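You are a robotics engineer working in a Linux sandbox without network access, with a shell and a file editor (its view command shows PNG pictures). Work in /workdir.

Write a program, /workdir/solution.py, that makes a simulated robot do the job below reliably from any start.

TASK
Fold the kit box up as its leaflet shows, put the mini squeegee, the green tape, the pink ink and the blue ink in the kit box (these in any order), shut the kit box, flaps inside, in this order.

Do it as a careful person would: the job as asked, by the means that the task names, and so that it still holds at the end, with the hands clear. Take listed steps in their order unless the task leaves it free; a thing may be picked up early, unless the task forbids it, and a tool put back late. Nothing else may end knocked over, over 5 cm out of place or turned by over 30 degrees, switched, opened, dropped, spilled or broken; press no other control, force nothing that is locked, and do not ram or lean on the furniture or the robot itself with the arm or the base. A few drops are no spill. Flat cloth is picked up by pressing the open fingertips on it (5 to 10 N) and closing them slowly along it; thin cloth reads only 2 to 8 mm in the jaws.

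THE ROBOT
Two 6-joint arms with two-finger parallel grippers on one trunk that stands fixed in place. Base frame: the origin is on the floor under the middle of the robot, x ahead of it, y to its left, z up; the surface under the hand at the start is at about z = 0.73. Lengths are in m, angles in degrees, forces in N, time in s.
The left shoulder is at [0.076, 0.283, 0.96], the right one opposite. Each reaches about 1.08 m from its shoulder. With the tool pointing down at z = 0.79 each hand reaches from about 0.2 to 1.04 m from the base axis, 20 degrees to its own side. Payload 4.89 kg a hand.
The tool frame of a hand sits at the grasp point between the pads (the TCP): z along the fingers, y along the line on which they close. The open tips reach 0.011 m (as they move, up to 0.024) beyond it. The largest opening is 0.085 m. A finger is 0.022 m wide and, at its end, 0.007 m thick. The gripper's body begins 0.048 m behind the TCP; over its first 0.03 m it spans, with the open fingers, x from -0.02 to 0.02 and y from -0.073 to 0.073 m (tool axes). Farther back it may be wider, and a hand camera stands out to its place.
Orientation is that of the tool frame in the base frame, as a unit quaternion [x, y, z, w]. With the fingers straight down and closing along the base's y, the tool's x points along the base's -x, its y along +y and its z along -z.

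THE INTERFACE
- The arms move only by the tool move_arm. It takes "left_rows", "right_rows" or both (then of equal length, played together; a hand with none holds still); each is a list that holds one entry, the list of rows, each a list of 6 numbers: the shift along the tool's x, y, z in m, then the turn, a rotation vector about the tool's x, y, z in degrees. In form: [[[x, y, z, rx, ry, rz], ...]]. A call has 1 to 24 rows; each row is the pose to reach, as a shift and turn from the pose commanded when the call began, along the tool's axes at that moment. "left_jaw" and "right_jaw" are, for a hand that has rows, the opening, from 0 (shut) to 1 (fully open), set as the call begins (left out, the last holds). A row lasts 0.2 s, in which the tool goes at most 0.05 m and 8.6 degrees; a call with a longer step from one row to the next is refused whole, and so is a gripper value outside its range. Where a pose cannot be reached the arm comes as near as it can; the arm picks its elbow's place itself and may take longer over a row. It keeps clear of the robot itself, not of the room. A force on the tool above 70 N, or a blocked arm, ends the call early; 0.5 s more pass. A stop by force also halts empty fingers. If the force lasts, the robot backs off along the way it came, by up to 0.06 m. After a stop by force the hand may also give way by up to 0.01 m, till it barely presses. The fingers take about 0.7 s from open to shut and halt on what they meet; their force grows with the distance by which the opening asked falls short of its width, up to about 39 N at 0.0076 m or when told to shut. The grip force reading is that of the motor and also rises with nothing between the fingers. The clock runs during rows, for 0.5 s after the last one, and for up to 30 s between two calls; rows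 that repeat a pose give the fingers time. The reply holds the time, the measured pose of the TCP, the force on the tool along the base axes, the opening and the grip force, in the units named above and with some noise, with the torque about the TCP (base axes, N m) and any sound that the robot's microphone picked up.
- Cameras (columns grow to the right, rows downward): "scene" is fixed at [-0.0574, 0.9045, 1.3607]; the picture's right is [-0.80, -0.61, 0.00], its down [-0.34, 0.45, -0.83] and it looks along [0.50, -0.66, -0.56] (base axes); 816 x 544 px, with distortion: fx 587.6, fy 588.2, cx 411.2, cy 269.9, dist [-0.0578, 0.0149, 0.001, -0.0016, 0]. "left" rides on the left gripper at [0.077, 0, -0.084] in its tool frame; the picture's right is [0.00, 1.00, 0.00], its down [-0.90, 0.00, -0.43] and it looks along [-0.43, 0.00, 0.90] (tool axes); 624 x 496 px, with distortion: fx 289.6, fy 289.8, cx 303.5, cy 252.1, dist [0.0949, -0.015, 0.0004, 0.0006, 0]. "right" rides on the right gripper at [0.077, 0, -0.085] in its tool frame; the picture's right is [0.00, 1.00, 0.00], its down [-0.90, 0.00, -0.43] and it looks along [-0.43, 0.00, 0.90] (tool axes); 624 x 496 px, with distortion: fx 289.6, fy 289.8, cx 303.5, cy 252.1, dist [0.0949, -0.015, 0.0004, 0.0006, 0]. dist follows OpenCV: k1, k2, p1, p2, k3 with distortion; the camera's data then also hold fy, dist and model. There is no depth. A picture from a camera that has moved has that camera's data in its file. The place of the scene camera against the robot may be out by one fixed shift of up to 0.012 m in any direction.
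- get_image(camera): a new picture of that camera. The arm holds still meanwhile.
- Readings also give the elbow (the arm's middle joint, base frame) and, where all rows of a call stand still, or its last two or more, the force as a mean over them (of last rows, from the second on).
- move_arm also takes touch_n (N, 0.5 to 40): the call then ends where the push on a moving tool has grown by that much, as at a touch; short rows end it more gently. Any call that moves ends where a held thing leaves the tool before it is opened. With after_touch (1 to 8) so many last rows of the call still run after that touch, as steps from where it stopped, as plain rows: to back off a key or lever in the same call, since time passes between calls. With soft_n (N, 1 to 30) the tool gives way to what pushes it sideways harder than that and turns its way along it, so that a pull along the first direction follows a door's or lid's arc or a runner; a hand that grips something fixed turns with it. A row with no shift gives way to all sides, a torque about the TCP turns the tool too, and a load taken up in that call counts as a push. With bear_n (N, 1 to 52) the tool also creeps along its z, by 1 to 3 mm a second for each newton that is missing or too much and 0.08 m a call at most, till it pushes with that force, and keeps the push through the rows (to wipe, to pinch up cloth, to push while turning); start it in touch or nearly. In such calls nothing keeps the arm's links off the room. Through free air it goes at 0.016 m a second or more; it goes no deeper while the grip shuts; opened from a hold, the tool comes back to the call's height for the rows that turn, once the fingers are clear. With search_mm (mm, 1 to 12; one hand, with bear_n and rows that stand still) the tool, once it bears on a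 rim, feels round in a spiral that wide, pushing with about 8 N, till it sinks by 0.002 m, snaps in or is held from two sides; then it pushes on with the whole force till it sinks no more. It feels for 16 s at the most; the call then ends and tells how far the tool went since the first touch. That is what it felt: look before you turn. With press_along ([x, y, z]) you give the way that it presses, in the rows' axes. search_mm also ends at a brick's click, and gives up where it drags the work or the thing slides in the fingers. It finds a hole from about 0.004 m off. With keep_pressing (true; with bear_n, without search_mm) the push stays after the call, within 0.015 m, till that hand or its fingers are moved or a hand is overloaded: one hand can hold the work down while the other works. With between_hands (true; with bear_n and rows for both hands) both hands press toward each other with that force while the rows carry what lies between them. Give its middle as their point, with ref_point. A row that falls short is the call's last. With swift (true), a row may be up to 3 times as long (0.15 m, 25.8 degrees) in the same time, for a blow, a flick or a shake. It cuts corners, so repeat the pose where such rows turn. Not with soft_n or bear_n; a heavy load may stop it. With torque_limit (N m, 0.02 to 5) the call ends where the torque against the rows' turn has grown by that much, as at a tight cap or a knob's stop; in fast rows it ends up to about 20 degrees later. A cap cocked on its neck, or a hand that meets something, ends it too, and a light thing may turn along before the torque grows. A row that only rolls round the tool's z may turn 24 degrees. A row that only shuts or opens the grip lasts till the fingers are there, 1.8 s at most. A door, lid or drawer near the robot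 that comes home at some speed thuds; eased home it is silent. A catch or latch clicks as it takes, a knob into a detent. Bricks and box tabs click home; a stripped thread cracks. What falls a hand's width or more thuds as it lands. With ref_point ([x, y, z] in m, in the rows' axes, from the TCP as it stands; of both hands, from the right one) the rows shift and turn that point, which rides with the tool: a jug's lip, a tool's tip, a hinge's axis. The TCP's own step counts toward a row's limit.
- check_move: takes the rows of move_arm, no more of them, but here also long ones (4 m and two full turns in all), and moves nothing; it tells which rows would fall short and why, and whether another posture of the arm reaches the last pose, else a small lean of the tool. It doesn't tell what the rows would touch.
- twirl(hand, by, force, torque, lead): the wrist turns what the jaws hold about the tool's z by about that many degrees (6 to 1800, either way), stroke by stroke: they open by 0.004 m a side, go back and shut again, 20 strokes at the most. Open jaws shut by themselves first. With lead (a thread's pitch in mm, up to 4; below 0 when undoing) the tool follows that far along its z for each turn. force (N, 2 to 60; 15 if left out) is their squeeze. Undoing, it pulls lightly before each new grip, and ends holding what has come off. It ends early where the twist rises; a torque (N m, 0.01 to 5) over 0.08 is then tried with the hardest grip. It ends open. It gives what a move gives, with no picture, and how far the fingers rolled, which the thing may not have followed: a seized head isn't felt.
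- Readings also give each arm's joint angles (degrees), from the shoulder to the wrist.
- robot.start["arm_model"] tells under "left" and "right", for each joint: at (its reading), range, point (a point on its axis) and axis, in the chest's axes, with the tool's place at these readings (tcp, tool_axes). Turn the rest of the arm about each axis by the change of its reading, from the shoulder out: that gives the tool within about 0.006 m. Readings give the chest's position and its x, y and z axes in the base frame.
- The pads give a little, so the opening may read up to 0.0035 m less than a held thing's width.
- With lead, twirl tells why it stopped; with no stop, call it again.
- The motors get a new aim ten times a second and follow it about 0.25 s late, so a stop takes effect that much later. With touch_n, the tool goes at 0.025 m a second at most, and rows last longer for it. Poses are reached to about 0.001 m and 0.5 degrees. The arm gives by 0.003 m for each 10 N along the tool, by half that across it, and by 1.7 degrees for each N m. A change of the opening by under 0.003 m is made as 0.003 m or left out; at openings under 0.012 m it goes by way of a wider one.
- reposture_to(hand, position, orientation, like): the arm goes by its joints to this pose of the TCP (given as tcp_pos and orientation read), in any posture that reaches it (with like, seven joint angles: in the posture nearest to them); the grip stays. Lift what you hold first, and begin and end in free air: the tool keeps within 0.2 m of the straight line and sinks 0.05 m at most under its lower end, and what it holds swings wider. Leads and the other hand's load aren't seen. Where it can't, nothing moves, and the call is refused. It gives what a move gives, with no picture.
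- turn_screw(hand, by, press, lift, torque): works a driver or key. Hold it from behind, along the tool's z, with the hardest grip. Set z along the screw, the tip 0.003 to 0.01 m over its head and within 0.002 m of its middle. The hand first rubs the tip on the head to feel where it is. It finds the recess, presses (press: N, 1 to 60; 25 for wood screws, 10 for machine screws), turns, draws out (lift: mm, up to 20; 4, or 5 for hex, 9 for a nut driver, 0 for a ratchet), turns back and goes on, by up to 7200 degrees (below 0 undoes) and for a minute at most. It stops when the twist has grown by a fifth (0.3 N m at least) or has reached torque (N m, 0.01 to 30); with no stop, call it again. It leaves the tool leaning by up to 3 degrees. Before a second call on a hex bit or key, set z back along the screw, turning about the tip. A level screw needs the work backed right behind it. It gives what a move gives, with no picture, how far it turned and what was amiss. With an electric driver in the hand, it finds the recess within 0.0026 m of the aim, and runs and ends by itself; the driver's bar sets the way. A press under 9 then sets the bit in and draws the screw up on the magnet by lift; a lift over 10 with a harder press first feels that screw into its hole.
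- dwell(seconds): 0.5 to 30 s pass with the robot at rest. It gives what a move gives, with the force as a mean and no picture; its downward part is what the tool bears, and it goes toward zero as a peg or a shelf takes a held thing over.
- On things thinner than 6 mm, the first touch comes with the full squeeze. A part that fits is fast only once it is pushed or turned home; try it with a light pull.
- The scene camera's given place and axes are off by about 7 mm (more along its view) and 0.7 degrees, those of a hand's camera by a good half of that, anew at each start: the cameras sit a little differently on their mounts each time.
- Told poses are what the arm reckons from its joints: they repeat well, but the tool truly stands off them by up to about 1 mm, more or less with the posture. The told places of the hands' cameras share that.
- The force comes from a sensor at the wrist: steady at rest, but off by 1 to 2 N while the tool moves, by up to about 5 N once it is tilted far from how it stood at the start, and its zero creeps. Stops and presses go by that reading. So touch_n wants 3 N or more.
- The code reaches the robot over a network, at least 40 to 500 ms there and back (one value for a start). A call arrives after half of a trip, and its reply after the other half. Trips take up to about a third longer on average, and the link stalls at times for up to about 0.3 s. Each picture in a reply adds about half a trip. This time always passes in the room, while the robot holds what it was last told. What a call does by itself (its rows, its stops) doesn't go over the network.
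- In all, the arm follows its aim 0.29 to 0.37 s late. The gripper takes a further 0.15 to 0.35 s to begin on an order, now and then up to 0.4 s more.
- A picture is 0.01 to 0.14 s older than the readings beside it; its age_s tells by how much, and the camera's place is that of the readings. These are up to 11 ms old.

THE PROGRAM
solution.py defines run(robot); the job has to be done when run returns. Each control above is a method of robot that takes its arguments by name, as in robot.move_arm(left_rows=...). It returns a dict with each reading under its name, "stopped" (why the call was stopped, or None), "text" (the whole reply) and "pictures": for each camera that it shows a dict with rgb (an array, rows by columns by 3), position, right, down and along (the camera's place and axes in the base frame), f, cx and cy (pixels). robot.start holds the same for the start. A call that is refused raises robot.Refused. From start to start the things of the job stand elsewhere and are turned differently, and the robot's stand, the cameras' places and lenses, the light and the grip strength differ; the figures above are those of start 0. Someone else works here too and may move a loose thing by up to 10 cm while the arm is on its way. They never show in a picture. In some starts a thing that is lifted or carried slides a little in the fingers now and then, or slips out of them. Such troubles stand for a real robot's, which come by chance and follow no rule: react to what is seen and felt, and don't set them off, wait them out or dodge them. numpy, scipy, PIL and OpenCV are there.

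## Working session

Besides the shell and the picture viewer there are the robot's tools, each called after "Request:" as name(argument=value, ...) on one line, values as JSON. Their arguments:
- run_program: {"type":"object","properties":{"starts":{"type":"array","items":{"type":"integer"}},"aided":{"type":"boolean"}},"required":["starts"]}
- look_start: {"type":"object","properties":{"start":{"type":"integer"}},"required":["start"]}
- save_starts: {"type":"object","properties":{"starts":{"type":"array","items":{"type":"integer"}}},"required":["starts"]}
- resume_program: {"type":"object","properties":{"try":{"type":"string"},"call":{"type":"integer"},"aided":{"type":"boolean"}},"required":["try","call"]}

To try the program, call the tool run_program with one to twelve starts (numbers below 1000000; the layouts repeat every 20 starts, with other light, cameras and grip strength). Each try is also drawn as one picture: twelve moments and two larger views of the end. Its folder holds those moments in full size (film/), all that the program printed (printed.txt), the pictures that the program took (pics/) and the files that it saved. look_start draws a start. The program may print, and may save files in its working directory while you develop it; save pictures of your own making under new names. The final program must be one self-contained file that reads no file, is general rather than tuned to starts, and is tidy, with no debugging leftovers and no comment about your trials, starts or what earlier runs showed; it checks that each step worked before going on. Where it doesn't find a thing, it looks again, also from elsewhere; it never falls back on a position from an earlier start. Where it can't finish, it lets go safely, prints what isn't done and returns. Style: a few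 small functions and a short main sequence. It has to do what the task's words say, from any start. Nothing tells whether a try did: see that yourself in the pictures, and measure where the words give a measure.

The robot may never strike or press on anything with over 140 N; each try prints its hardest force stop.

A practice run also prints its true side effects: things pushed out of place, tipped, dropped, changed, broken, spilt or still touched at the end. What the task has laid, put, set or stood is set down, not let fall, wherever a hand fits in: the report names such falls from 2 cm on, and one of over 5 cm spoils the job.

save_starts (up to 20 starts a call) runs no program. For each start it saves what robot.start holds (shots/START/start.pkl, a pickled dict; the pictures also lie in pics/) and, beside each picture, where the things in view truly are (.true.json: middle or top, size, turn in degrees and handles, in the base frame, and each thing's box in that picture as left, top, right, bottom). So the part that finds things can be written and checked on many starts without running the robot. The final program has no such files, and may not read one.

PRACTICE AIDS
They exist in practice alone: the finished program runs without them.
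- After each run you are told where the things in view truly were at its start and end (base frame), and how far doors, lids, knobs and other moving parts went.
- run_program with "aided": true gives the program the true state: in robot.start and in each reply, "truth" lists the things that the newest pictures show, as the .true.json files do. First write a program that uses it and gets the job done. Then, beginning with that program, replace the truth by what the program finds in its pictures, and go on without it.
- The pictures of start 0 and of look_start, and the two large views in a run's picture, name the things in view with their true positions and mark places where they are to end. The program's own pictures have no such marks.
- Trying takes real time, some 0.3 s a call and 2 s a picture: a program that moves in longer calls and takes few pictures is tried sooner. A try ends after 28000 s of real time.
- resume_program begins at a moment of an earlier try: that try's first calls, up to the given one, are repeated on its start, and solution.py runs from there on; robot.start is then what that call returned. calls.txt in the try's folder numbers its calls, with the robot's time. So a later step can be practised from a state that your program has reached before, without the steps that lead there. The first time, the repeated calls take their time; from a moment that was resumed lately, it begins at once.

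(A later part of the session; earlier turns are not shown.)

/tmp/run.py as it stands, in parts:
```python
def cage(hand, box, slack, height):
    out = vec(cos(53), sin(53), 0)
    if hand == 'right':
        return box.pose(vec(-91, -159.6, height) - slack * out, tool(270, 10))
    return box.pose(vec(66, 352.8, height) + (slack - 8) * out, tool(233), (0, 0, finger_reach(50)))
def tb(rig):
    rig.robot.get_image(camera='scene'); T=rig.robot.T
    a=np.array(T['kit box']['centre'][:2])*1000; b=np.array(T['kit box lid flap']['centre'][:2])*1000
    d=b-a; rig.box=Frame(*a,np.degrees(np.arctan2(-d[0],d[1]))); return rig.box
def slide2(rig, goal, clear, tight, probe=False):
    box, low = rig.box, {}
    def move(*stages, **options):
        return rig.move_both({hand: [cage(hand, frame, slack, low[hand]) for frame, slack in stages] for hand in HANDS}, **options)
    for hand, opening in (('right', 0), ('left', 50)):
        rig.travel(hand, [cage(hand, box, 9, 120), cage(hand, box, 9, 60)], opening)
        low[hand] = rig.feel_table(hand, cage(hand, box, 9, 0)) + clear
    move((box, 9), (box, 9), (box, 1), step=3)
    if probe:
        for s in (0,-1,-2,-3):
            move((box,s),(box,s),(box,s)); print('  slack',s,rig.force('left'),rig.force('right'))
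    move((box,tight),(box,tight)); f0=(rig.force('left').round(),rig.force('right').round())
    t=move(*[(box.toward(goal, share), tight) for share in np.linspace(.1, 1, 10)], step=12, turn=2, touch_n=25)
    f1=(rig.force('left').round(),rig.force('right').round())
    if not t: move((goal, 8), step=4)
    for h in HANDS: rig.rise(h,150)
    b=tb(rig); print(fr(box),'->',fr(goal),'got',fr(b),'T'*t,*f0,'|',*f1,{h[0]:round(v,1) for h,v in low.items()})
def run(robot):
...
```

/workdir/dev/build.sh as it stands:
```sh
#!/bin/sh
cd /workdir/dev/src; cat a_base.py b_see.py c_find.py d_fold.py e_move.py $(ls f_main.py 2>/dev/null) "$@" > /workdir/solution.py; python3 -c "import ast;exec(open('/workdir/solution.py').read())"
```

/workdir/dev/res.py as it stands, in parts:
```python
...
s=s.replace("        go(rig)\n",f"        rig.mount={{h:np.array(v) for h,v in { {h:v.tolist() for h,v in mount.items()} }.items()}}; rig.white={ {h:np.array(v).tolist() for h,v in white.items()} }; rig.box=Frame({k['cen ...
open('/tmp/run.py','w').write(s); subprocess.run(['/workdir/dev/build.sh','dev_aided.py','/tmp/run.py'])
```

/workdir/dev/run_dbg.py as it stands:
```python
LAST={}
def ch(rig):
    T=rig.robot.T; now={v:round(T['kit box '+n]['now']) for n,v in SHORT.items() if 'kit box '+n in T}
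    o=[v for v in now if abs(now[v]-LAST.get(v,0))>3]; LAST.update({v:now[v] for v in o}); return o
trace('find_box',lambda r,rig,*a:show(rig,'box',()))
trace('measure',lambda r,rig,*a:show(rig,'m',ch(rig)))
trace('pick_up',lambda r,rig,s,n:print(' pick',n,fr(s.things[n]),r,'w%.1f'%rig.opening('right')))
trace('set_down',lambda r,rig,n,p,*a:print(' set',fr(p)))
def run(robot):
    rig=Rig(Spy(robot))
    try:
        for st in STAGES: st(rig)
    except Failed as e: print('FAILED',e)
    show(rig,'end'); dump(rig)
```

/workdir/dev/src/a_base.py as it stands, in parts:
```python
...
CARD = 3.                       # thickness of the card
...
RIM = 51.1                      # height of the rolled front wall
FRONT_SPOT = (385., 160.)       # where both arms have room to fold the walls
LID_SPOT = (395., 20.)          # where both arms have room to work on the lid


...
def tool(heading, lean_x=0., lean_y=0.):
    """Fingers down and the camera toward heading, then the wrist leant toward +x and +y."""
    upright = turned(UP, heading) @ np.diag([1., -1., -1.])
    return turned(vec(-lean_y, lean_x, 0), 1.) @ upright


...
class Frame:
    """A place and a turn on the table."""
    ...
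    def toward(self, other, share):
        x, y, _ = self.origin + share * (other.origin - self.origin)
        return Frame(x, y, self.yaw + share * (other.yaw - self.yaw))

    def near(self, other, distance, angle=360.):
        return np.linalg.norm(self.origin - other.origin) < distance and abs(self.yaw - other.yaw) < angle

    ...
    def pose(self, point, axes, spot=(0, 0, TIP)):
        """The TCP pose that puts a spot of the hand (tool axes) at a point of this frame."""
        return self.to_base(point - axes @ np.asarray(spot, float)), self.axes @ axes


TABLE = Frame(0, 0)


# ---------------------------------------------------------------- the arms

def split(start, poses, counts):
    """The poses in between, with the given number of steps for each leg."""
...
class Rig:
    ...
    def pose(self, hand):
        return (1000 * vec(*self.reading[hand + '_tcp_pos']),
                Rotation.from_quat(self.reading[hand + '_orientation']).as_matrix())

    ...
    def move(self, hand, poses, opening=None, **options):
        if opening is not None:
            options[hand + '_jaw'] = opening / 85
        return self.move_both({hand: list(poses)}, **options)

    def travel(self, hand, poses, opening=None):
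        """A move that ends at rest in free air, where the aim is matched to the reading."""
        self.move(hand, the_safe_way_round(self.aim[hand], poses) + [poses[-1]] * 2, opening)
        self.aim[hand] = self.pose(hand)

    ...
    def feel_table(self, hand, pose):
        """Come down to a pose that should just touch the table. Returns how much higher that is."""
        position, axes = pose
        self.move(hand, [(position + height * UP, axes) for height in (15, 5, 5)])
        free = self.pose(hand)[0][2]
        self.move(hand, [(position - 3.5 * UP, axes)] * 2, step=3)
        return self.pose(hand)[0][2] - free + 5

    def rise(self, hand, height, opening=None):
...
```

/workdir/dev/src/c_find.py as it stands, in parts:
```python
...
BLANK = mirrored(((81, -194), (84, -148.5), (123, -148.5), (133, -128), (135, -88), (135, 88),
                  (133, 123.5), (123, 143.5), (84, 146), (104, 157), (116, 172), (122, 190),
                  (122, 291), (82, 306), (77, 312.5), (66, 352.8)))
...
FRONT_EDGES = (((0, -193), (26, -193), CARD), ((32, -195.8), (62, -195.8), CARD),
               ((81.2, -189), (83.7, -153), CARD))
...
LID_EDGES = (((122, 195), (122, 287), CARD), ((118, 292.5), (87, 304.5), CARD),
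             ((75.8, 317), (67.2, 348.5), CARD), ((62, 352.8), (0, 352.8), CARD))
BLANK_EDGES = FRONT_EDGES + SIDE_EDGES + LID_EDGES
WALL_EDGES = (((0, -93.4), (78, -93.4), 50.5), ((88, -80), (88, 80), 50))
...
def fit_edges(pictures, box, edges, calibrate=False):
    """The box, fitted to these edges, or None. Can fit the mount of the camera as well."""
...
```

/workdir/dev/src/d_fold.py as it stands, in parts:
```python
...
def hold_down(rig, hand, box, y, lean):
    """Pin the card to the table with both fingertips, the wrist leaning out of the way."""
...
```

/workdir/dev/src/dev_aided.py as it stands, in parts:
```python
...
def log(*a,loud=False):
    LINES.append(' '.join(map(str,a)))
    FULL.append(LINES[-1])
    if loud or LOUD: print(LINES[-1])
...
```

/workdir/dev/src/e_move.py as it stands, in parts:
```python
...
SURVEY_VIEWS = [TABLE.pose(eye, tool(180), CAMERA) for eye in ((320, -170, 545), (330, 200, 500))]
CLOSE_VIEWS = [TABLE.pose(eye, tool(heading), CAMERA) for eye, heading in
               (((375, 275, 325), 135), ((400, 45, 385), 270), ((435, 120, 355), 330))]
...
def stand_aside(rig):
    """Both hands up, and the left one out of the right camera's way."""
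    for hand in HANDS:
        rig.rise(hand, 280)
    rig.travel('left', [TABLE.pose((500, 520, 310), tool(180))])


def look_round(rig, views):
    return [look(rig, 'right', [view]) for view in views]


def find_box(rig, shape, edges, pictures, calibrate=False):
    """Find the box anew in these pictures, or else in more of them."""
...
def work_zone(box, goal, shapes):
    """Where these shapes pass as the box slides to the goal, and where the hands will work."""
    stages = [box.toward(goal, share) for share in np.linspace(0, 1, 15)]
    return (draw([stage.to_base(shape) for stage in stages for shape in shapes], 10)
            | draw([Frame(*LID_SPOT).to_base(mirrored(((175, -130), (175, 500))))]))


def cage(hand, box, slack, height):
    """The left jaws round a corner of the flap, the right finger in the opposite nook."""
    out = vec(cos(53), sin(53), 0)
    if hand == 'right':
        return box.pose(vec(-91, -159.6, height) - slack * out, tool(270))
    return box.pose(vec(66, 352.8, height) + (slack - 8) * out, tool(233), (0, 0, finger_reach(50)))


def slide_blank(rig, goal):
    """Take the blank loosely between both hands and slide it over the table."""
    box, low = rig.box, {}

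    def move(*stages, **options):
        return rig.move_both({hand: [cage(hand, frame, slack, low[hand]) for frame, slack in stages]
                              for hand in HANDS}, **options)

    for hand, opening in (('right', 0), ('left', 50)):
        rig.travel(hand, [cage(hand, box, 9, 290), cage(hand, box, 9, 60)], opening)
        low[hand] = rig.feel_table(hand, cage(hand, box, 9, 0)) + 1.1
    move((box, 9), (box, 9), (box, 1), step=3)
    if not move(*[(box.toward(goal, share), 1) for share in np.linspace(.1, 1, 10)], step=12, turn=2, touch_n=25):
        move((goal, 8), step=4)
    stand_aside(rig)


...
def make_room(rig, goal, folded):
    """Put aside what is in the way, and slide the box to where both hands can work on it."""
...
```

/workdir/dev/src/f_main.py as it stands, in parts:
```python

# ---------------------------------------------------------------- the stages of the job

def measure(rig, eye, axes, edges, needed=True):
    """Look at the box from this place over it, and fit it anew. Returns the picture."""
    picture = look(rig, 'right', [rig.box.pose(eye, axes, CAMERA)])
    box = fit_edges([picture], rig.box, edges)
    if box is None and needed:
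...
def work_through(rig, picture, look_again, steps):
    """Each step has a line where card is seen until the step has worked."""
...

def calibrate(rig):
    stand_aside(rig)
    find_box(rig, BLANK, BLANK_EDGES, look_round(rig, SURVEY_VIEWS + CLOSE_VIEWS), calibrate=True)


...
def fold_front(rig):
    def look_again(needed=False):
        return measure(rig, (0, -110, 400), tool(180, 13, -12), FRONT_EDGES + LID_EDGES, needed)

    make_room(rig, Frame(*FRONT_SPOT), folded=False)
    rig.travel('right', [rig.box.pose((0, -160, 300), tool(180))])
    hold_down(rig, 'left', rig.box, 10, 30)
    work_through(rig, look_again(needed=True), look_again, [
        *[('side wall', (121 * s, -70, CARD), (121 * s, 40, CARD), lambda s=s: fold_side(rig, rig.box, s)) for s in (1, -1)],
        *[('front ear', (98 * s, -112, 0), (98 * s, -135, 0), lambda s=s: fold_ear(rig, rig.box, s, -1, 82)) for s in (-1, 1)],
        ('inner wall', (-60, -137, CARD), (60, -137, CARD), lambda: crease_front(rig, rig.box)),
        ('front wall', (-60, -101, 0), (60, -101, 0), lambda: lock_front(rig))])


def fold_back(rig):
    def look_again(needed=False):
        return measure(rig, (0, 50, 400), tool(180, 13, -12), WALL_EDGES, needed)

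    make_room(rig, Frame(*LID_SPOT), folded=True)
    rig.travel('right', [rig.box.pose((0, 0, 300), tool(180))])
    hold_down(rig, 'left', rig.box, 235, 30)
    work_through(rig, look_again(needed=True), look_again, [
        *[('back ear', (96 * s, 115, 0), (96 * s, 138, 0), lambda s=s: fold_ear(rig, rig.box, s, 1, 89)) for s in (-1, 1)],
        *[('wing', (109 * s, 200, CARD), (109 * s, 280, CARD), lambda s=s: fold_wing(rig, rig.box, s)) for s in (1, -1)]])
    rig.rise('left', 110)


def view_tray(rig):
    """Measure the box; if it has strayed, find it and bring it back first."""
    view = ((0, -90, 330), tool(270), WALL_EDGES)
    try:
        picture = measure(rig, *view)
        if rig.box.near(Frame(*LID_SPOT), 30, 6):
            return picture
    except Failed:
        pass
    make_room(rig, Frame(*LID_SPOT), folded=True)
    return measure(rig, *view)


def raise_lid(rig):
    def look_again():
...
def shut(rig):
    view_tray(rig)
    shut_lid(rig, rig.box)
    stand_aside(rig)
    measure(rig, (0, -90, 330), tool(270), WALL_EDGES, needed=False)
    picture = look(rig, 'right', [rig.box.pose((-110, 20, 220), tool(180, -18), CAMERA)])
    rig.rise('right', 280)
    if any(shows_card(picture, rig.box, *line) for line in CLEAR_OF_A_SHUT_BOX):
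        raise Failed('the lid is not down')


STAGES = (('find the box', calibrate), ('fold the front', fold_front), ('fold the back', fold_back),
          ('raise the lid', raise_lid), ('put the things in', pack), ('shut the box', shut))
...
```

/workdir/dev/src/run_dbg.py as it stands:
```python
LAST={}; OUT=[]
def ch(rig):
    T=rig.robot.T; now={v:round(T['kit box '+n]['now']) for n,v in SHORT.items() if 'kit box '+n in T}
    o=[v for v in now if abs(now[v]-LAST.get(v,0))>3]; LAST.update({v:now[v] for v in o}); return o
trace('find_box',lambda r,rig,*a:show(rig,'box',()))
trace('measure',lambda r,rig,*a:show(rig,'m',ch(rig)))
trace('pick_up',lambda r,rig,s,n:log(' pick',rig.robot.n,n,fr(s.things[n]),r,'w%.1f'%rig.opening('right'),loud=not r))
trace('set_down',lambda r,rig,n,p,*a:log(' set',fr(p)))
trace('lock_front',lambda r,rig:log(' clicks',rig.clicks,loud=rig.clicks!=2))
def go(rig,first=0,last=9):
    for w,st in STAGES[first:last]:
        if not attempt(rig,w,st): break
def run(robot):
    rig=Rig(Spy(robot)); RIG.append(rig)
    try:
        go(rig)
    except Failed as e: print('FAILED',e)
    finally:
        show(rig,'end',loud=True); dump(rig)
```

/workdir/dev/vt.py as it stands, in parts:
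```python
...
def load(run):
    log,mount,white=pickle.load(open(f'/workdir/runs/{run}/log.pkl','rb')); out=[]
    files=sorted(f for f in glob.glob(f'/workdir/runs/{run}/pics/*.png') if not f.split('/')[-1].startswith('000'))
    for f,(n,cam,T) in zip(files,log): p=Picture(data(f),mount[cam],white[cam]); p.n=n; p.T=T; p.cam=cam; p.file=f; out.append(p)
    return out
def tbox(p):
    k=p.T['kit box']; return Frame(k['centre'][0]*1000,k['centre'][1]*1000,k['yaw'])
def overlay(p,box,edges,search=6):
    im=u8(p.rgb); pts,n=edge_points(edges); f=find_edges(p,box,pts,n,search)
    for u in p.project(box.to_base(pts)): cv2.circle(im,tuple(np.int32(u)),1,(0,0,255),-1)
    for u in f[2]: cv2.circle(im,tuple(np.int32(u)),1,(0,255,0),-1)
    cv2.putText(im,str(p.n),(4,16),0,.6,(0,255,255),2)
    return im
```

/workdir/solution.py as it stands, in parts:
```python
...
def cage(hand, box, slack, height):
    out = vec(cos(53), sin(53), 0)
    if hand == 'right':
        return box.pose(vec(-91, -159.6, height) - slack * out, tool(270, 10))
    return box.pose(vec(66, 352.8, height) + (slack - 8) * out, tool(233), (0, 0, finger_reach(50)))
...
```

Request:
run_program(starts=[22], aided=true)

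```text
start 22: the program crashed; ended at 0 s after 1 calls; force stops 0; side effects: none; picture: runs/067_start22/film.png
truly, at the start (base frame, m): kit box middle [0.511, 0.113, 0.731], turned -7.0 degrees; mini squeegee middle [0.566, -0.229, 0.739], turned -43.0 degrees; kit box inside top [0.511, 0.114, 0.733], turned -7.0 degrees; green tape middle [0.467, -0.24, 0.739], turned -103.0 degrees; pink ink middle [0.553, -0.32, 0.744], turned -2.0 degrees; blue ink middle [0.384, -0.219, 0.744], turned -11.0 degrees; letter i block middle [0.605, -0.45, 0.742], turned -110.0 degrees; letter p block middle [0.495, -0.455, 0.742], turned -78.0 degrees; kit box right side middle [0.62, 0.099, 0.731], turned to 0.0 degrees (shut 90.0, open 0.0); kit box front wall middle [0.496, -0.002, 0.731], turned to -0.0 degrees (shut 90.0, open 0.0); kit box right front ear middle [0.606, -0.018, 0.731], turned to -0.0 degrees (shut 90.0, open 0.0); kit box wall top middle [0.493, -0.029, 0.731], turned to -0.0 degrees (shut 90.0, open 0.0); type leaflet middle [0.814, -0.71, 0.863], turned -90.0 degrees; kit box inner wall middle [0.49, -0.056, 0.731], turned to 0.0 degrees (shut 90.0, open 0.0); box leaflet middle [0.827, 0.088, 0.863], turned -77.0 degrees; kit box back wall middle [0.525, 0.227, 0.731], turned to -0.0 degrees (shut 90.0, open 0.0)
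truly, at the end (base frame, m): kit box middle [0.511, 0.113, 0.731], turned -7.0 degrees; mini squeegee middle [0.566, -0.229, 0.739], turned -43.0 degrees; kit box inside top [0.511, 0.114, 0.733], turned -7.0 degrees; green tape middle [0.467, -0.24, 0.739], turned -103.0 degrees; pink ink middle [0.553, -0.32, 0.744], turned -2.0 degrees; blue ink middle [0.384, -0.219, 0.744], turned -11.0 degrees; letter i block middle [0.605, -0.45, 0.742], turned -110.0 degrees; letter p block middle [0.495, -0.455, 0.742], turned -78.0 degrees; kit box right side middle [0.62, 0.099, 0.731], turned to 0.0 degrees (shut 90.0, open 0.0); kit box front wall middle [0.496, -0.002, 0.731], turned to -0.0 degrees (shut 90.0, open 0.0); kit box right front ear middle [0.606, -0.018, 0.731], turned to -0.0 degrees (shut 90.0, open 0.0); kit box wall top middle [0.493, -0.029, 0.731], turned to -0.0 degrees (shut 90.0, open 0.0); type leaflet middle [0.814, -0.71, 0.863], turned -90.0 degrees; kit box inner wall middle [0.49, -0.056, 0.731], turned to 0.0 degrees (shut 90.0, open 0.0); box leaflet middle [0.827, 0.088, 0.863], turned -77.0 degrees; kit box back wall middle [0.525, 0.227, 0.731], turned to -0.0 degrees (shut 90.0, open 0.0)
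truly, parts that move: kit box right side turns from 90 (shut) to 0 (open) degrees: 0 at the start, 0 to 0 on the way, 0 at the end; kit box front wall turns from 90 (shut) to 0 (open) degrees: -0 at the start, -0 to -0 on the way, -0 at the end; kit box right front ear turns from 90 (shut) to 0 (open) degrees: -0 at the start, -0 to -0 on the way, -0 at the end; kit box wall top turns from 90 (shut) to 0 (open) degrees: -0 at the start, -0 to -0 on the way, -0 at the end; kit box inner wall turns from 90 (shut) to 0 (open) degrees: 0 at the start, 0 to 0 on the way, 0 at the end; kit box back wall turns from 90 (shut) to 0 (open) degrees: -0 at the start, -0 to -0 on the way, -0 at the end
Traceback (most recent call last):
  File "solution.py", line 1177, in run
    tb(rig); slide2(rig,G,.8,-1,True)
    ~~^^^^^
  File "solution.py", line 1155, in tb
    a=np.array(T['kit box']['centre'][:2])*1000; b=np.array(T['kit box lid flap']['centre'][:2])*1000
                                                            ~^^^^^^^^^^^^^^^^^^^^
KeyError: 'kit box lid flap'
```

```bash
cd /workdir/dev; python3 - <<'EOF'
s=open('/tmp/run.py').read()
a=s.index('def tb(rig):'); b=s.index('def slide2')
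s=s[:a]+"def tb(rig):\n    stand_aside(rig); find_box(rig,BLANK,BLANK_EDGES,look_round(rig,SURVEY_VIEWS)); return rig.box\n"+s[b:]
s=s.replace("tb(rig); slide2(rig,G,.8,-1,True)","calibrate(rig); slide2(rig,G,.8,-1,True)").replace("cage(hand, box, 9, 120)","cage(hand, box, 9, 290)")
open('/tmp/run.py','w').write(s); open('/workdir/dev/t_slide.py','w').write(s)
EOF
./build.sh dev_aided.py /tmp/run.py
```

```text
(no output)
```

Request:
run_program(starts=[22], aided=true)

```text
start 22: the program ran to its end; ended at 486 s after 223 calls; force stops 0; side effects: none; picture: runs/068_start22/film.png
truly, at the start (base frame, m): kit box middle [0.511, 0.113, 0.731], turned -7.0 degrees; mini squeegee middle [0.566, -0.229, 0.739], turned -43.0 degrees; kit box inside top [0.511, 0.114, 0.733], turned -7.0 degrees; green tape middle [0.467, -0.24, 0.739], turned -103.0 degrees; pink ink middle [0.553, -0.32, 0.744], turned -2.0 degrees; blue ink middle [0.384, -0.219, 0.744], turned -11.0 degrees; letter i block middle [0.605, -0.45, 0.742], turned -110.0 degrees; letter p block middle [0.495, -0.455, 0.742], turned -78.0 degrees; kit box right side middle [0.62, 0.099, 0.731], turned to 0.0 degrees (shut 90.0, open 0.0); kit box front wall middle [0.496, -0.002, 0.731], turned to -0.0 degrees (shut 90.0, open 0.0); kit box right front ear middle [0.606, -0.018, 0.731], turned to -0.0 degrees (shut 90.0, open 0.0); kit box wall top middle [0.493, -0.029, 0.731], turned to -0.0 degrees (shut 90.0, open 0.0); type leaflet middle [0.814, -0.71, 0.863], turned -90.0 degrees; kit box inner wall middle [0.49, -0.056, 0.731], turned to 0.0 degrees (shut 90.0, open 0.0); box leaflet middle [0.827, 0.088, 0.863], turned -77.0 degrees; kit box back wall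 middle [0.525, 0.227, 0.731], turned to -0.0 degrees (shut 90.0, open 0.0)
truly, at the end (base frame, m): kit box middle [0.369, 0.272, 0.732], turned -6.0 degrees; mini squeegee middle [0.566, -0.229, 0.739], turned -43.0 degrees; kit box inside top [0.369, 0.274, 0.733], turned -6.0 degrees; green tape middle [0.467, -0.24, 0.739], turned -103.0 degrees; pink ink middle [0.553, -0.32, 0.744], turned -2.0 degrees; blue ink middle [0.384, -0.219, 0.744], turned -11.0 degrees; kit box right lid wing middle [0.491, 0.491, 0.732], turned to 0.1 degrees (shut 90.0, open 0.0); kit box lid middle [0.391, 0.497, 0.731], turned to 0.0 degrees (shut 90.0, open 0.0); kit box lid flap middle [0.401, 0.603, 0.732], turned to 0.4 degrees (shut 90.0, open 0.0); kit box right back ear middle [0.49, 0.376, 0.732], turned to 0.0 degrees (shut 90.0, open 0.0); kit box back wall middle [0.38, 0.387, 0.732], turned to -0.0 degrees (shut 90.0, open 0.0); kit box left lid wing middle [0.291, 0.51, 0.732], turned to 0.4 degrees (shut 90.0, open 0.0); kit box front wall middle [0.357, 0.157, 0.732], turned to 0.0 degrees (shut 90.0, open 0.0); kit box right front ear middle [0.467, 0.145, 0.732], turned to 0.0 degrees (shut 90.0, open 0.0); kit box right side middle [0.479, 0.261, 0.732], turned to 0.0 degrees (shut 90.0, open 0.0); kit box left back ear middle [0.27, 0.398, 0.731], turned to 0.1 degrees (shut 90.0, open 0.0)
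truly, parts that move: kit box right side turns from 90 (shut) to 0 (open) degrees: 0 at the start, 0 to 0 on the way, 0 at the end; kit box front wall turns from 90 (shut) to 0 (open) degrees: -0 at the start, -0.1 to -0 on the way, 0 at the end; kit box right front ear turns from 90 (shut) to 0 (open) degrees: -0 at the start, -0 to -0 on the way, 0 at the end; kit box wall top turns from 90 (shut) to 0 (open) degrees: -0 at the start, -0.1 to -0 on the way, -0 at the end; kit box inner wall turns from 90 (shut) to 0 (open) degrees: 0 at the start, 0 to 0.1 on the way, 0 at the end; kit box back wall turns from 90 (shut) to 0 (open) degrees: -0 at the start, -0 to -0 on the way, -0 at the end; kit box right back ear turns from 90 (shut) to 0 (open) degrees: 0 at the start, 0 to 0 on the way, 0 at the end; kit box lid flap turns from 90 (shut) to 0 (open) degrees: 0 at the start, -0.9 to 0.4 on the way, 0.4 at the end
  slack 0 [-0.1  0.6  0.1] [ 0.1 -0.7  0.4]
  slack -1 [0.8 1.2 0.5] [ 0.5 -1.5  0.7]
  slack -2 [1.  3.2 0.3] [-0.2 -3.1  1. ]
  slack -3 [2.3 5.7 0.1] [-1.6 -5.9  2.1]
(511,112,-7) -> (385,160,0) got (385,159,-0)  [0. 2. 0.] [ 0. -2.  1.] | [1. 2. 0.] [ 0. -3.  0.] {'r': np.float64(1.1), 'l': np.float64(0.8)}
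(385,159,-0) -> (484,168,-21) got (389,157,-1) T [0. 0. 1.] [-13.  -7.   2.] | [-0. -0.  0.] [-1. -1.  0.] {'r': np.float64(-2.4), 'l': np.float64(0.9)}
(389,157,-1) -> (385,160,0) got (386,156,0)  [-0.  1.  0.] [-13.  -8.   2.] | [0. 0. 0.] [-13. -10.   3.] {'r': np.float64(-2.7), 'l': np.float64(0.9)}
(386,156,0) -> (347,256,-15) got (354,262,-15)  [1. 1. 2.] [-19. -12.   4.] | [-1. -1.  5.] [ 1. -1.  0.] {'r': np.float64(-2.6), 'l': np.float64(1.1)}
(354,262,-15) -> (385,160,0) got (383,161,0)  [2. 4. 0.] [-2. -5.  1.] | [ 1.  6. -0.] [-18.   3.   2.] {'r': np.float64(-2.4), 'l': np.float64(1.1)}
(383,161,0) -> (472,274,29) got (384,162,1) T [-0.  1.  1.] [-10.  -8.   4.] | [-0.  0.  0.] [-1. -2.  3.] {'r': np.float64(-3.1), 'l': np.float64(1.0)}
(384,162,1) -> (385,160,0) got (384,159,1)  [0. 1. 0.] [-16. -10.   3.] | [-1.  0.  0.] [-12.  -6.  -2.] {'r': np.float64(-2.3), 'l': np.float64(1.5)}
(384,159,1) -> (347,116,-17) got (368,125,-13)  [-0.  1.  1.] [-15. -10.   3.] | [-2.  3.  6.] [ 1. -1.  0.] {'r': np.float64(-2.6), 'l': np.float64(1.5)}
(368,125,-13) -> (385,160,0) got (391,165,-1)  [1. 3. 0.] [-2. -3.  2.] | [ 1. -2.  5.] [-15.  -6.   5.] {'r': np.float64(-1.9), 'l': np.float64(1.2)}
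(391,165,-1) -> (354,333,-10) got (353,333,-10)  [1. 3. 0.] [-1. -3.  1.] | [ 0.  2. -0.] [-0. -2.  0.] {'r': np.float64(2.0), 'l': np.float64(1.3)}
(353,333,-10) -> (385,160,0) got (368,272,-6) T [2. 4. 0.] [-1. -4.  1.] | [-1. -3.  6.] [ 0. -0.  1.] {'r': np.float64(-2.1), 'l': np.float64(-3.1)}
```

```bash
cd /workdir/runs; grep -E "feel_table|slide2|!" 068_start22/full.txt | sed -n '12,26p;88,140p' | cut -c1-150
```

```text
25 slide2 L*[60.5 346.3 -2.1] F[0 2 0] w50 R*[-90.3 -159.  1. ] F[0 -2 1] w0
26 slide2 L*[-113.6 382.5 -1.3] F[1 2 0] w50 R*[-200.1 -137.5 1.4] F[0 -3 0] w0
27 slide2 L*[-110.3 390.4 -2. ] F[0 0 1] w50 R*[-204.6 -144.7 1.2] F[1 0 0] w0
37 slide2 R*[-96.4 -165.8 59.9] F[1 -1 0] w0
38 feel_table R*[-96.5 -166.7 4.5] F[0 -1 0] w0
39 feel_table R*[-96.5 -166.8 -3.7] F[1 -1 0] w0
40 slide2 L*[67.4 352.3 56.7] F[0 0 1] w50
41 feel_table L*[66. 353.3 2.1] F[0 0 1] w50
42 feel_table L*[66. 353.1 -2.8] F[-2 -1 12] w51
43 slide2 L*[61.5 346.9 -2.1] F[0 0 0] w50 R*[-95.5 -163.3 -3.5] F[-10 -6 2] w0
44 slide2 L*[60.1 345.2 -1.7] F[0 0 1] w50 R*[-95.7 -161.8 -3.6] F[-13 -7 2] w0
45 slide2 L*[97.5 341.8 -2.4] F[0 0 0] w50 R*[-96.3 -159.4 -3.2] F[-1 -1 0] w0 STOP row 5 (right hand): the force on the tool changed
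55 slide2 R*[-97.1 -167.5 60.4] F[0 0 1] w0
56 feel_table R*[-96.3 -167.  5.6] F[0 -1 0] w0
57 feel_table R*[-96.5 -167. -2.9] F[0 0 0] w0
173 feel_table L*[67. 353.8 -2.9] F[-2 -1 10] w51
174 slide2 L*[62. 347.7 -1.6] F[0 0 0] w50 R*[-92. -160.5 -2. ] F[0 -1 1] w0
175 slide2 L*[61. 346.9 -1.3] F[1 3 0] w50 R*[-90.5 -159.8 -1.7] F[-2 -3 2] w0
176 slide2 L*[-7.6 387.4 -0.7] F[1 -2 5] w51 R*[-49.6 -140.9 -1.9] F[-15 -6 5] w0
177 slide2 L*[-5.3 395. -0.4] F[-2 -2 5] w50 R*[-48.7 -145.9 -2.2] F[-2 1 1] w0
187 slide2 R*[-95.7 -165.9 59.9] F[1 0 1] w0
188 feel_table R*[-96.4 -166.7 4.6] F[0 0 1] w0
189 feel_table R*[-96.5 -166.5 0.8] F[-3 -3 15] w0
190 slide2 L*[66.9 354. 57.2] F[0 0 0] w50 R[-96.5 -166.4 0.8] F[-3 -3 14] w0
191 feel_table L*[67.1 353.8 1.6] F[-1 0 0] w50 R[-96.5 -166.4 0.8] F[-4 -3 15] w0
192 feel_table L*[66.6 353.6 -2.9] F[-2 0 11] w51 R[-96.5 -166.5 0.8] F[-3 -3 14] w0
193 slide2 L*[62.6 346.8 -1.9] F[0 1 0] w50 R*[-91.6 -160.3 1.1] F[0 0 0] w0
194 slide2 L*[61.5 346.2 -1.9] F[1 3 0] w50 R*[-90.8 -159.2 1.2] F[-1 -3 1] w0
195 slide2 L*[75.3 499.1 -2.2] F[0 2 0] w50 R*[-154.9 24.8 1.2] F[0 -2 0] w0
196 slide2 L*[82.1 505.4 -2.3] F[0 0 0] w50 R*[-160.7 19.1 1.3] F[0 0 0] w0
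206 slide2 R*[-96.7 -165. 60.1] F[0 0 1] w0
207 feel_table R*[-96.4 -167.  5. ] F[0 0 1] w0
208 feel_table R*[-96.5 -167. -2.9] F[1 -1 1] w0
209 slide2 L*[67. 353.3 57.1] F[0 0 0] w50
210 feel_table L*[67.5 353.7 1.5] F[0 0 0] w50
211 feel_table L*[67.3 353.7 -7.4] F[0 0 0] w50
212 slide2 L*[62.7 347.4 -7. ] F[0 1 0] w50 R*[-91.5 -160.3 -2. ] F[0 -1 1] w0
213 slide2 L*[61.2 346.7 -6.8] F[2 4 0] w50 R*[-90.6 -160.4 -2.2] F[-1 -4 1] w0
214 slide2 L*[62.3 295.9 -5.7] F[-1 -3 6] w52 R*[-56.7 -224.1 -2.3] F[0 0 1] w0 STOP row 9 (left hand): the force on the tool changed 
```

```bash
cd /workdir/dev; python3 - <<'EOF'
import re
def sub(f,a,b):
    s=open('src/'+f).read(); assert s.count(a)==1,(f,a,s.count(a)); open('src/'+f,'w').write(s.replace(a,b))
sub('a_base.py','''        return self.pose(hand)[0][2] - free + 5
''','''        level = self.pose(hand)[0][2] - free + 5
        return level if level > -1.5 else 1.       # past the edge of the table there is nothing to feel
''')
sub('e_move.py',"- slack * out, tool(270))","- slack * out, tool(270, 10))")
sub('e_move.py','''    """Take the blank loosely between both hands and slide it over the table."""''','''    """Take the blank lightly between both hands and slide it over the table."""''')
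sub('e_move.py','''cage(hand, box, 9, 0)) + 1.1
    move((box, 9), (box, 9), (box, 1), step=3)
    if not move(*[(box.toward(goal, share), 1) for share in np.linspace(.1, 1, 10)], step=12, turn=2, touch_n=25):
        move((goal, 8), step=4)
''','''cage(hand, box, 9, 0)) + .8
    path = [(box.toward(goal, share), -1) for share in np.linspace(0, 1, 11)]
    beside_the_card = max(low.values()) < CARD + .3
    if beside_the_card and not move((box, 9), (box, 9), (box, -1), step=3, touch_n=25):
        if not move(*path, step=12, turn=2, touch_n=25):
            move((goal, 8), step=4)
''')
EOF
python3 - <<'EOF'
import sys; sys.path.insert(0,'/workdir/dev')
exec(open('/workdir/dev/vt.py').read())
for run in ('063_start33','063_start21'):
    P=load(run)
    L=open(f'/workdir/runs/{run}/log.txt').read().split('\n')
    ms=[int(l.split()[0][1:]) for l in L if ' m F' in l][:8]
    for p in P:
        if p.n in ms:
            t=tbox(p); 
            for nm,E in (('all',FRONT_EDGES+LID_EDGES),('lid',LID_EDGES)):
                b=fit_edges([p],Frame(t.origin[0]+4,t.origin[1]-4,t.yaw),E); print(p.n,nm,b and ((b.origin-t.origin)[:2].round(1),round(b.yaw-t.yaw,1)),end=' | ')
            print()
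ims=[overlay(p,tbox(p),FRONT_EDGES+LID_EDGES) for p in P if p.n in ms][:6]
cv2.imwrite('/tmp/v.png',cv2.resize(cv2.vconcat([cv2.hconcat(ims[:3]),cv2.hconcat(ims[3:6])]),None,fx=.7,fy=.7,interpolation=cv2.INTER_AREA))
EOF
```

```text
106 all (array([-0.2,  1.7]), np.float64(-0.2)) | 106 lid (array([-0.8,  3. ]), np.float64(-0.3)) | 
120 all (array([-0.4,  1.6]), np.float64(-0.3)) | 120 lid (array([-1.2,  3.3]), np.float64(-0.4)) | 
134 all (array([0. , 2.1]), np.float64(-0.2)) | 134 lid (array([-0.9,  3.7]), np.float64(-0.4)) | 
140 all (array([0.2, 2.1]), np.float64(-0.2)) | 140 lid (array([-0.8,  4.1]), np.float64(-0.4)) | 
146 all (array([-0.7,  1.3]), np.float64(-0.2)) | 146 lid (array([-2.,  3.]), np.float64(-0.5)) | 
164 all (array([-1.5,  3.5]), np.float64(-0.6)) | 164 lid (array([-1.5,  3.5]), np.float64(-0.6)) | 
221 all (array([-1.1,  3.2]), np.float64(-0.0)) | 221 lid (array([-1.1,  3.2]), np.float64(-0.0)) | 
247 all (array([-0.5,  2.4]), np.float64(0.1)) | 247 lid (array([-0.7,  2.3]), np.float64(0.1)) | 
58 all (array([ 0.1, -0.8]), np.float64(-0.4)) | 58 lid (array([-0. , -1.5]), np.float64(-0.4)) | 
72 all (array([-0.1, -0.7]), np.float64(-0.5)) | 72 lid (array([ 0.1, -1.8]), np.float64(-0.4)) | 
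86 all (array([-0.3, -1.4]), np.float64(-0.4)) | 86 lid (array([-0.4, -2.6]), np.float64(-0.4)) | 
92 all (array([-0.2, -1.2]), np.float64(-0.4)) | 92 lid (array([-0.5, -2.1]), np.float64(-0.5)) | 
98 all (array([-0.1, -1.1]), np.float64(-0.4)) | 98 lid (array([-0.5, -2.2]), np.float64(-0.5)) | 
116 all (array([-0.4, -2. ]), np.float64(-0.6)) | 116 lid (array([-0.4, -2. ]), np.float64(-0.6)) | 
158 all (array([-0.4, -1.9]), np.float64(0.3)) | 158 lid (array([-0.4, -1.9]), np.float64(0.3)) | 
184 all (array([-0.2, -1.4]), np.float64(-0.1)) | 184 lid (array([-0.2, -1.4]), np.float64(-0.1)) | 
```

View /tmp/v.png

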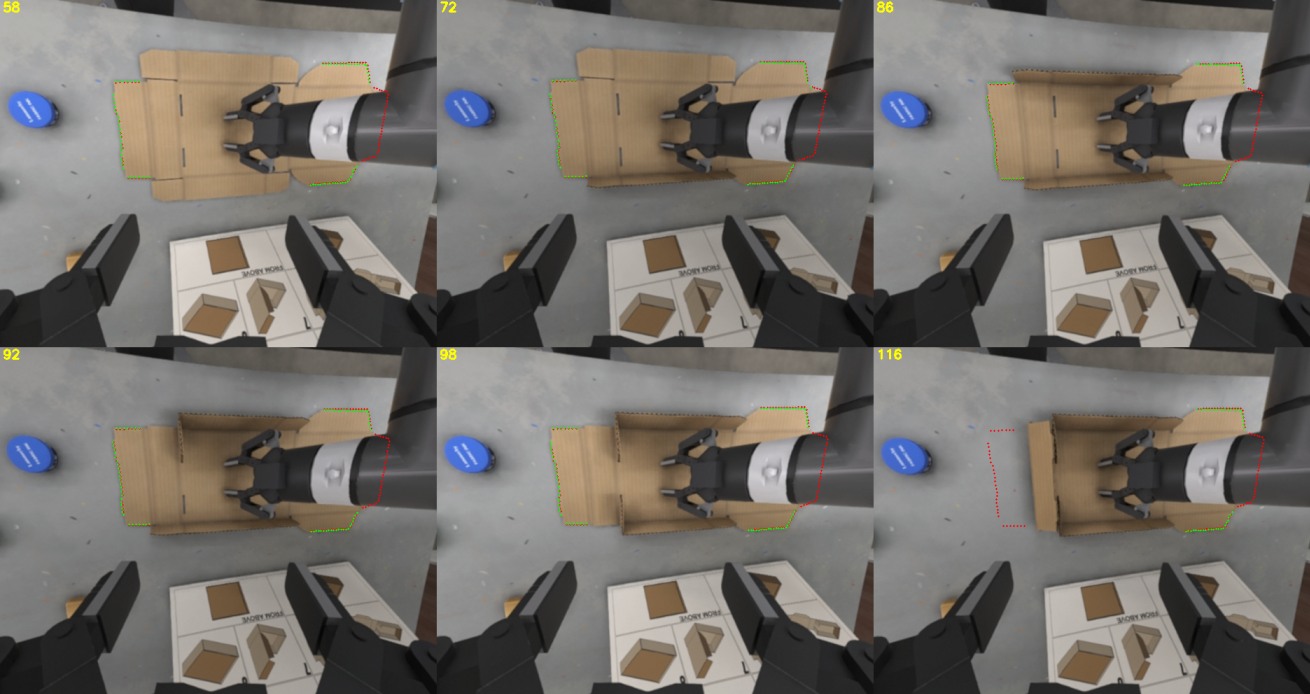

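```bash
cd /workdir/dev; cat > sub.py <<'EOF'
def sub(f,a,b):
    f='/workdir/dev/src/'+f
    s=open(f).read(); assert s.count(a)==1,(f,a,s.count(a)); open(f,'w').write(s.replace(a,b))
EOF
python3 - <<'EOF'
from sub import sub
sub('f_main.py','''def calibrate(rig):
    stand_aside(rig)
    find_box(rig, BLANK, BLANK_EDGES, look_round(rig, SURVEY_VIEWS + CLOSE_VIEWS), calibrate=True)
''','''def view_in_place(rig, spot, folded, view):
    """Take a view that measures the box; if the box has strayed, find it and bring it back."""
    try:
        picture = view()
        if rig.box.near(spot, 30, 6):
            return picture
    except Failed:
        pass
    make_room(rig, spot, folded)
    return view()


def view_tray(rig):
    return view_in_place(rig, LID_SPOT, True, lambda: measure(rig, *TRAY_VIEW))


def lay_out(rig):
    stand_aside(rig)
    find_box(rig, BLANK, BLANK_EDGES, look_round(rig, SURVEY_VIEWS + CLOSE_VIEWS), calibrate=True)
    make_room(rig, FRONT_SPOT, folded=False)
''')
sub('f_main.py','''    make_room(rig, Frame(*FRONT_SPOT), folded=False)
    rig.travel('right', [rig.box.pose((0, -160, 300), tool(180))])
    hold_down(rig, 'left', rig.box, 10, 30)
    work_through(rig, look_again(needed=True), look_again, [''','''    def hold_and_look():
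        rig.travel('right', [rig.box.pose((0, -160, 300), tool(180))])
        hold_down(rig, 'left', rig.box, 10, 30)
        return look_again(needed=True)

    work_through(rig, view_in_place(rig, FRONT_SPOT, False, hold_and_look), look_again, [''')
sub('f_main.py','''def view_tray(rig):
    """Measure the box; if it has strayed, find it and bring it back first."""
    view = ((0, -90, 330), tool(270), WALL_EDGES)
    try:
        picture = measure(rig, *view)
        if rig.box.near(Frame(*LID_SPOT), 30, 6):
            return picture
    except Failed:
        pass
    make_room(rig, Frame(*LID_SPOT), folded=True)
    return measure(rig, *view)


''','')
sub('f_main.py',"make_room(rig, Frame(*LID_SPOT), folded=True)","make_room(rig, LID_SPOT, folded=True)")
sub('f_main.py',"measure(rig, (0, -90, 330), tool(270), WALL_EDGES, needed=False)","measure(rig, *TRAY_VIEW, needed=False)")
sub('f_main.py',"('find the box', calibrate)","('lay the box out', lay_out)")
sub('f_main.py',"stages of the job\n\n","stages of the job\n\nTRAY_VIEW = ((0, -90, 330), tool(270), WALL_EDGES)\n\n\n")
sub('e_move.py',"Frame(*LID_SPOT).to_base","LID_SPOT.to_base")
sub('a_base.py','''FRONT_SPOT = (385., 160.)       # where both arms have room to fold the walls
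LID_SPOT = (395., 20.)          # where both arms have room to work on the lid
''','')
sub('a_base.py','''TABLE = Frame(0, 0)
''','''TABLE = Frame(0, 0)
FRONT_SPOT = Frame(385, 160)    # where both arms have room to fold the walls
LID_SPOT = Frame(395, 20)       # where both arms have room to work on the lid
''')
EOF
./build.sh dev_aided.py run_dbg.py
```

```text
(no output)
```

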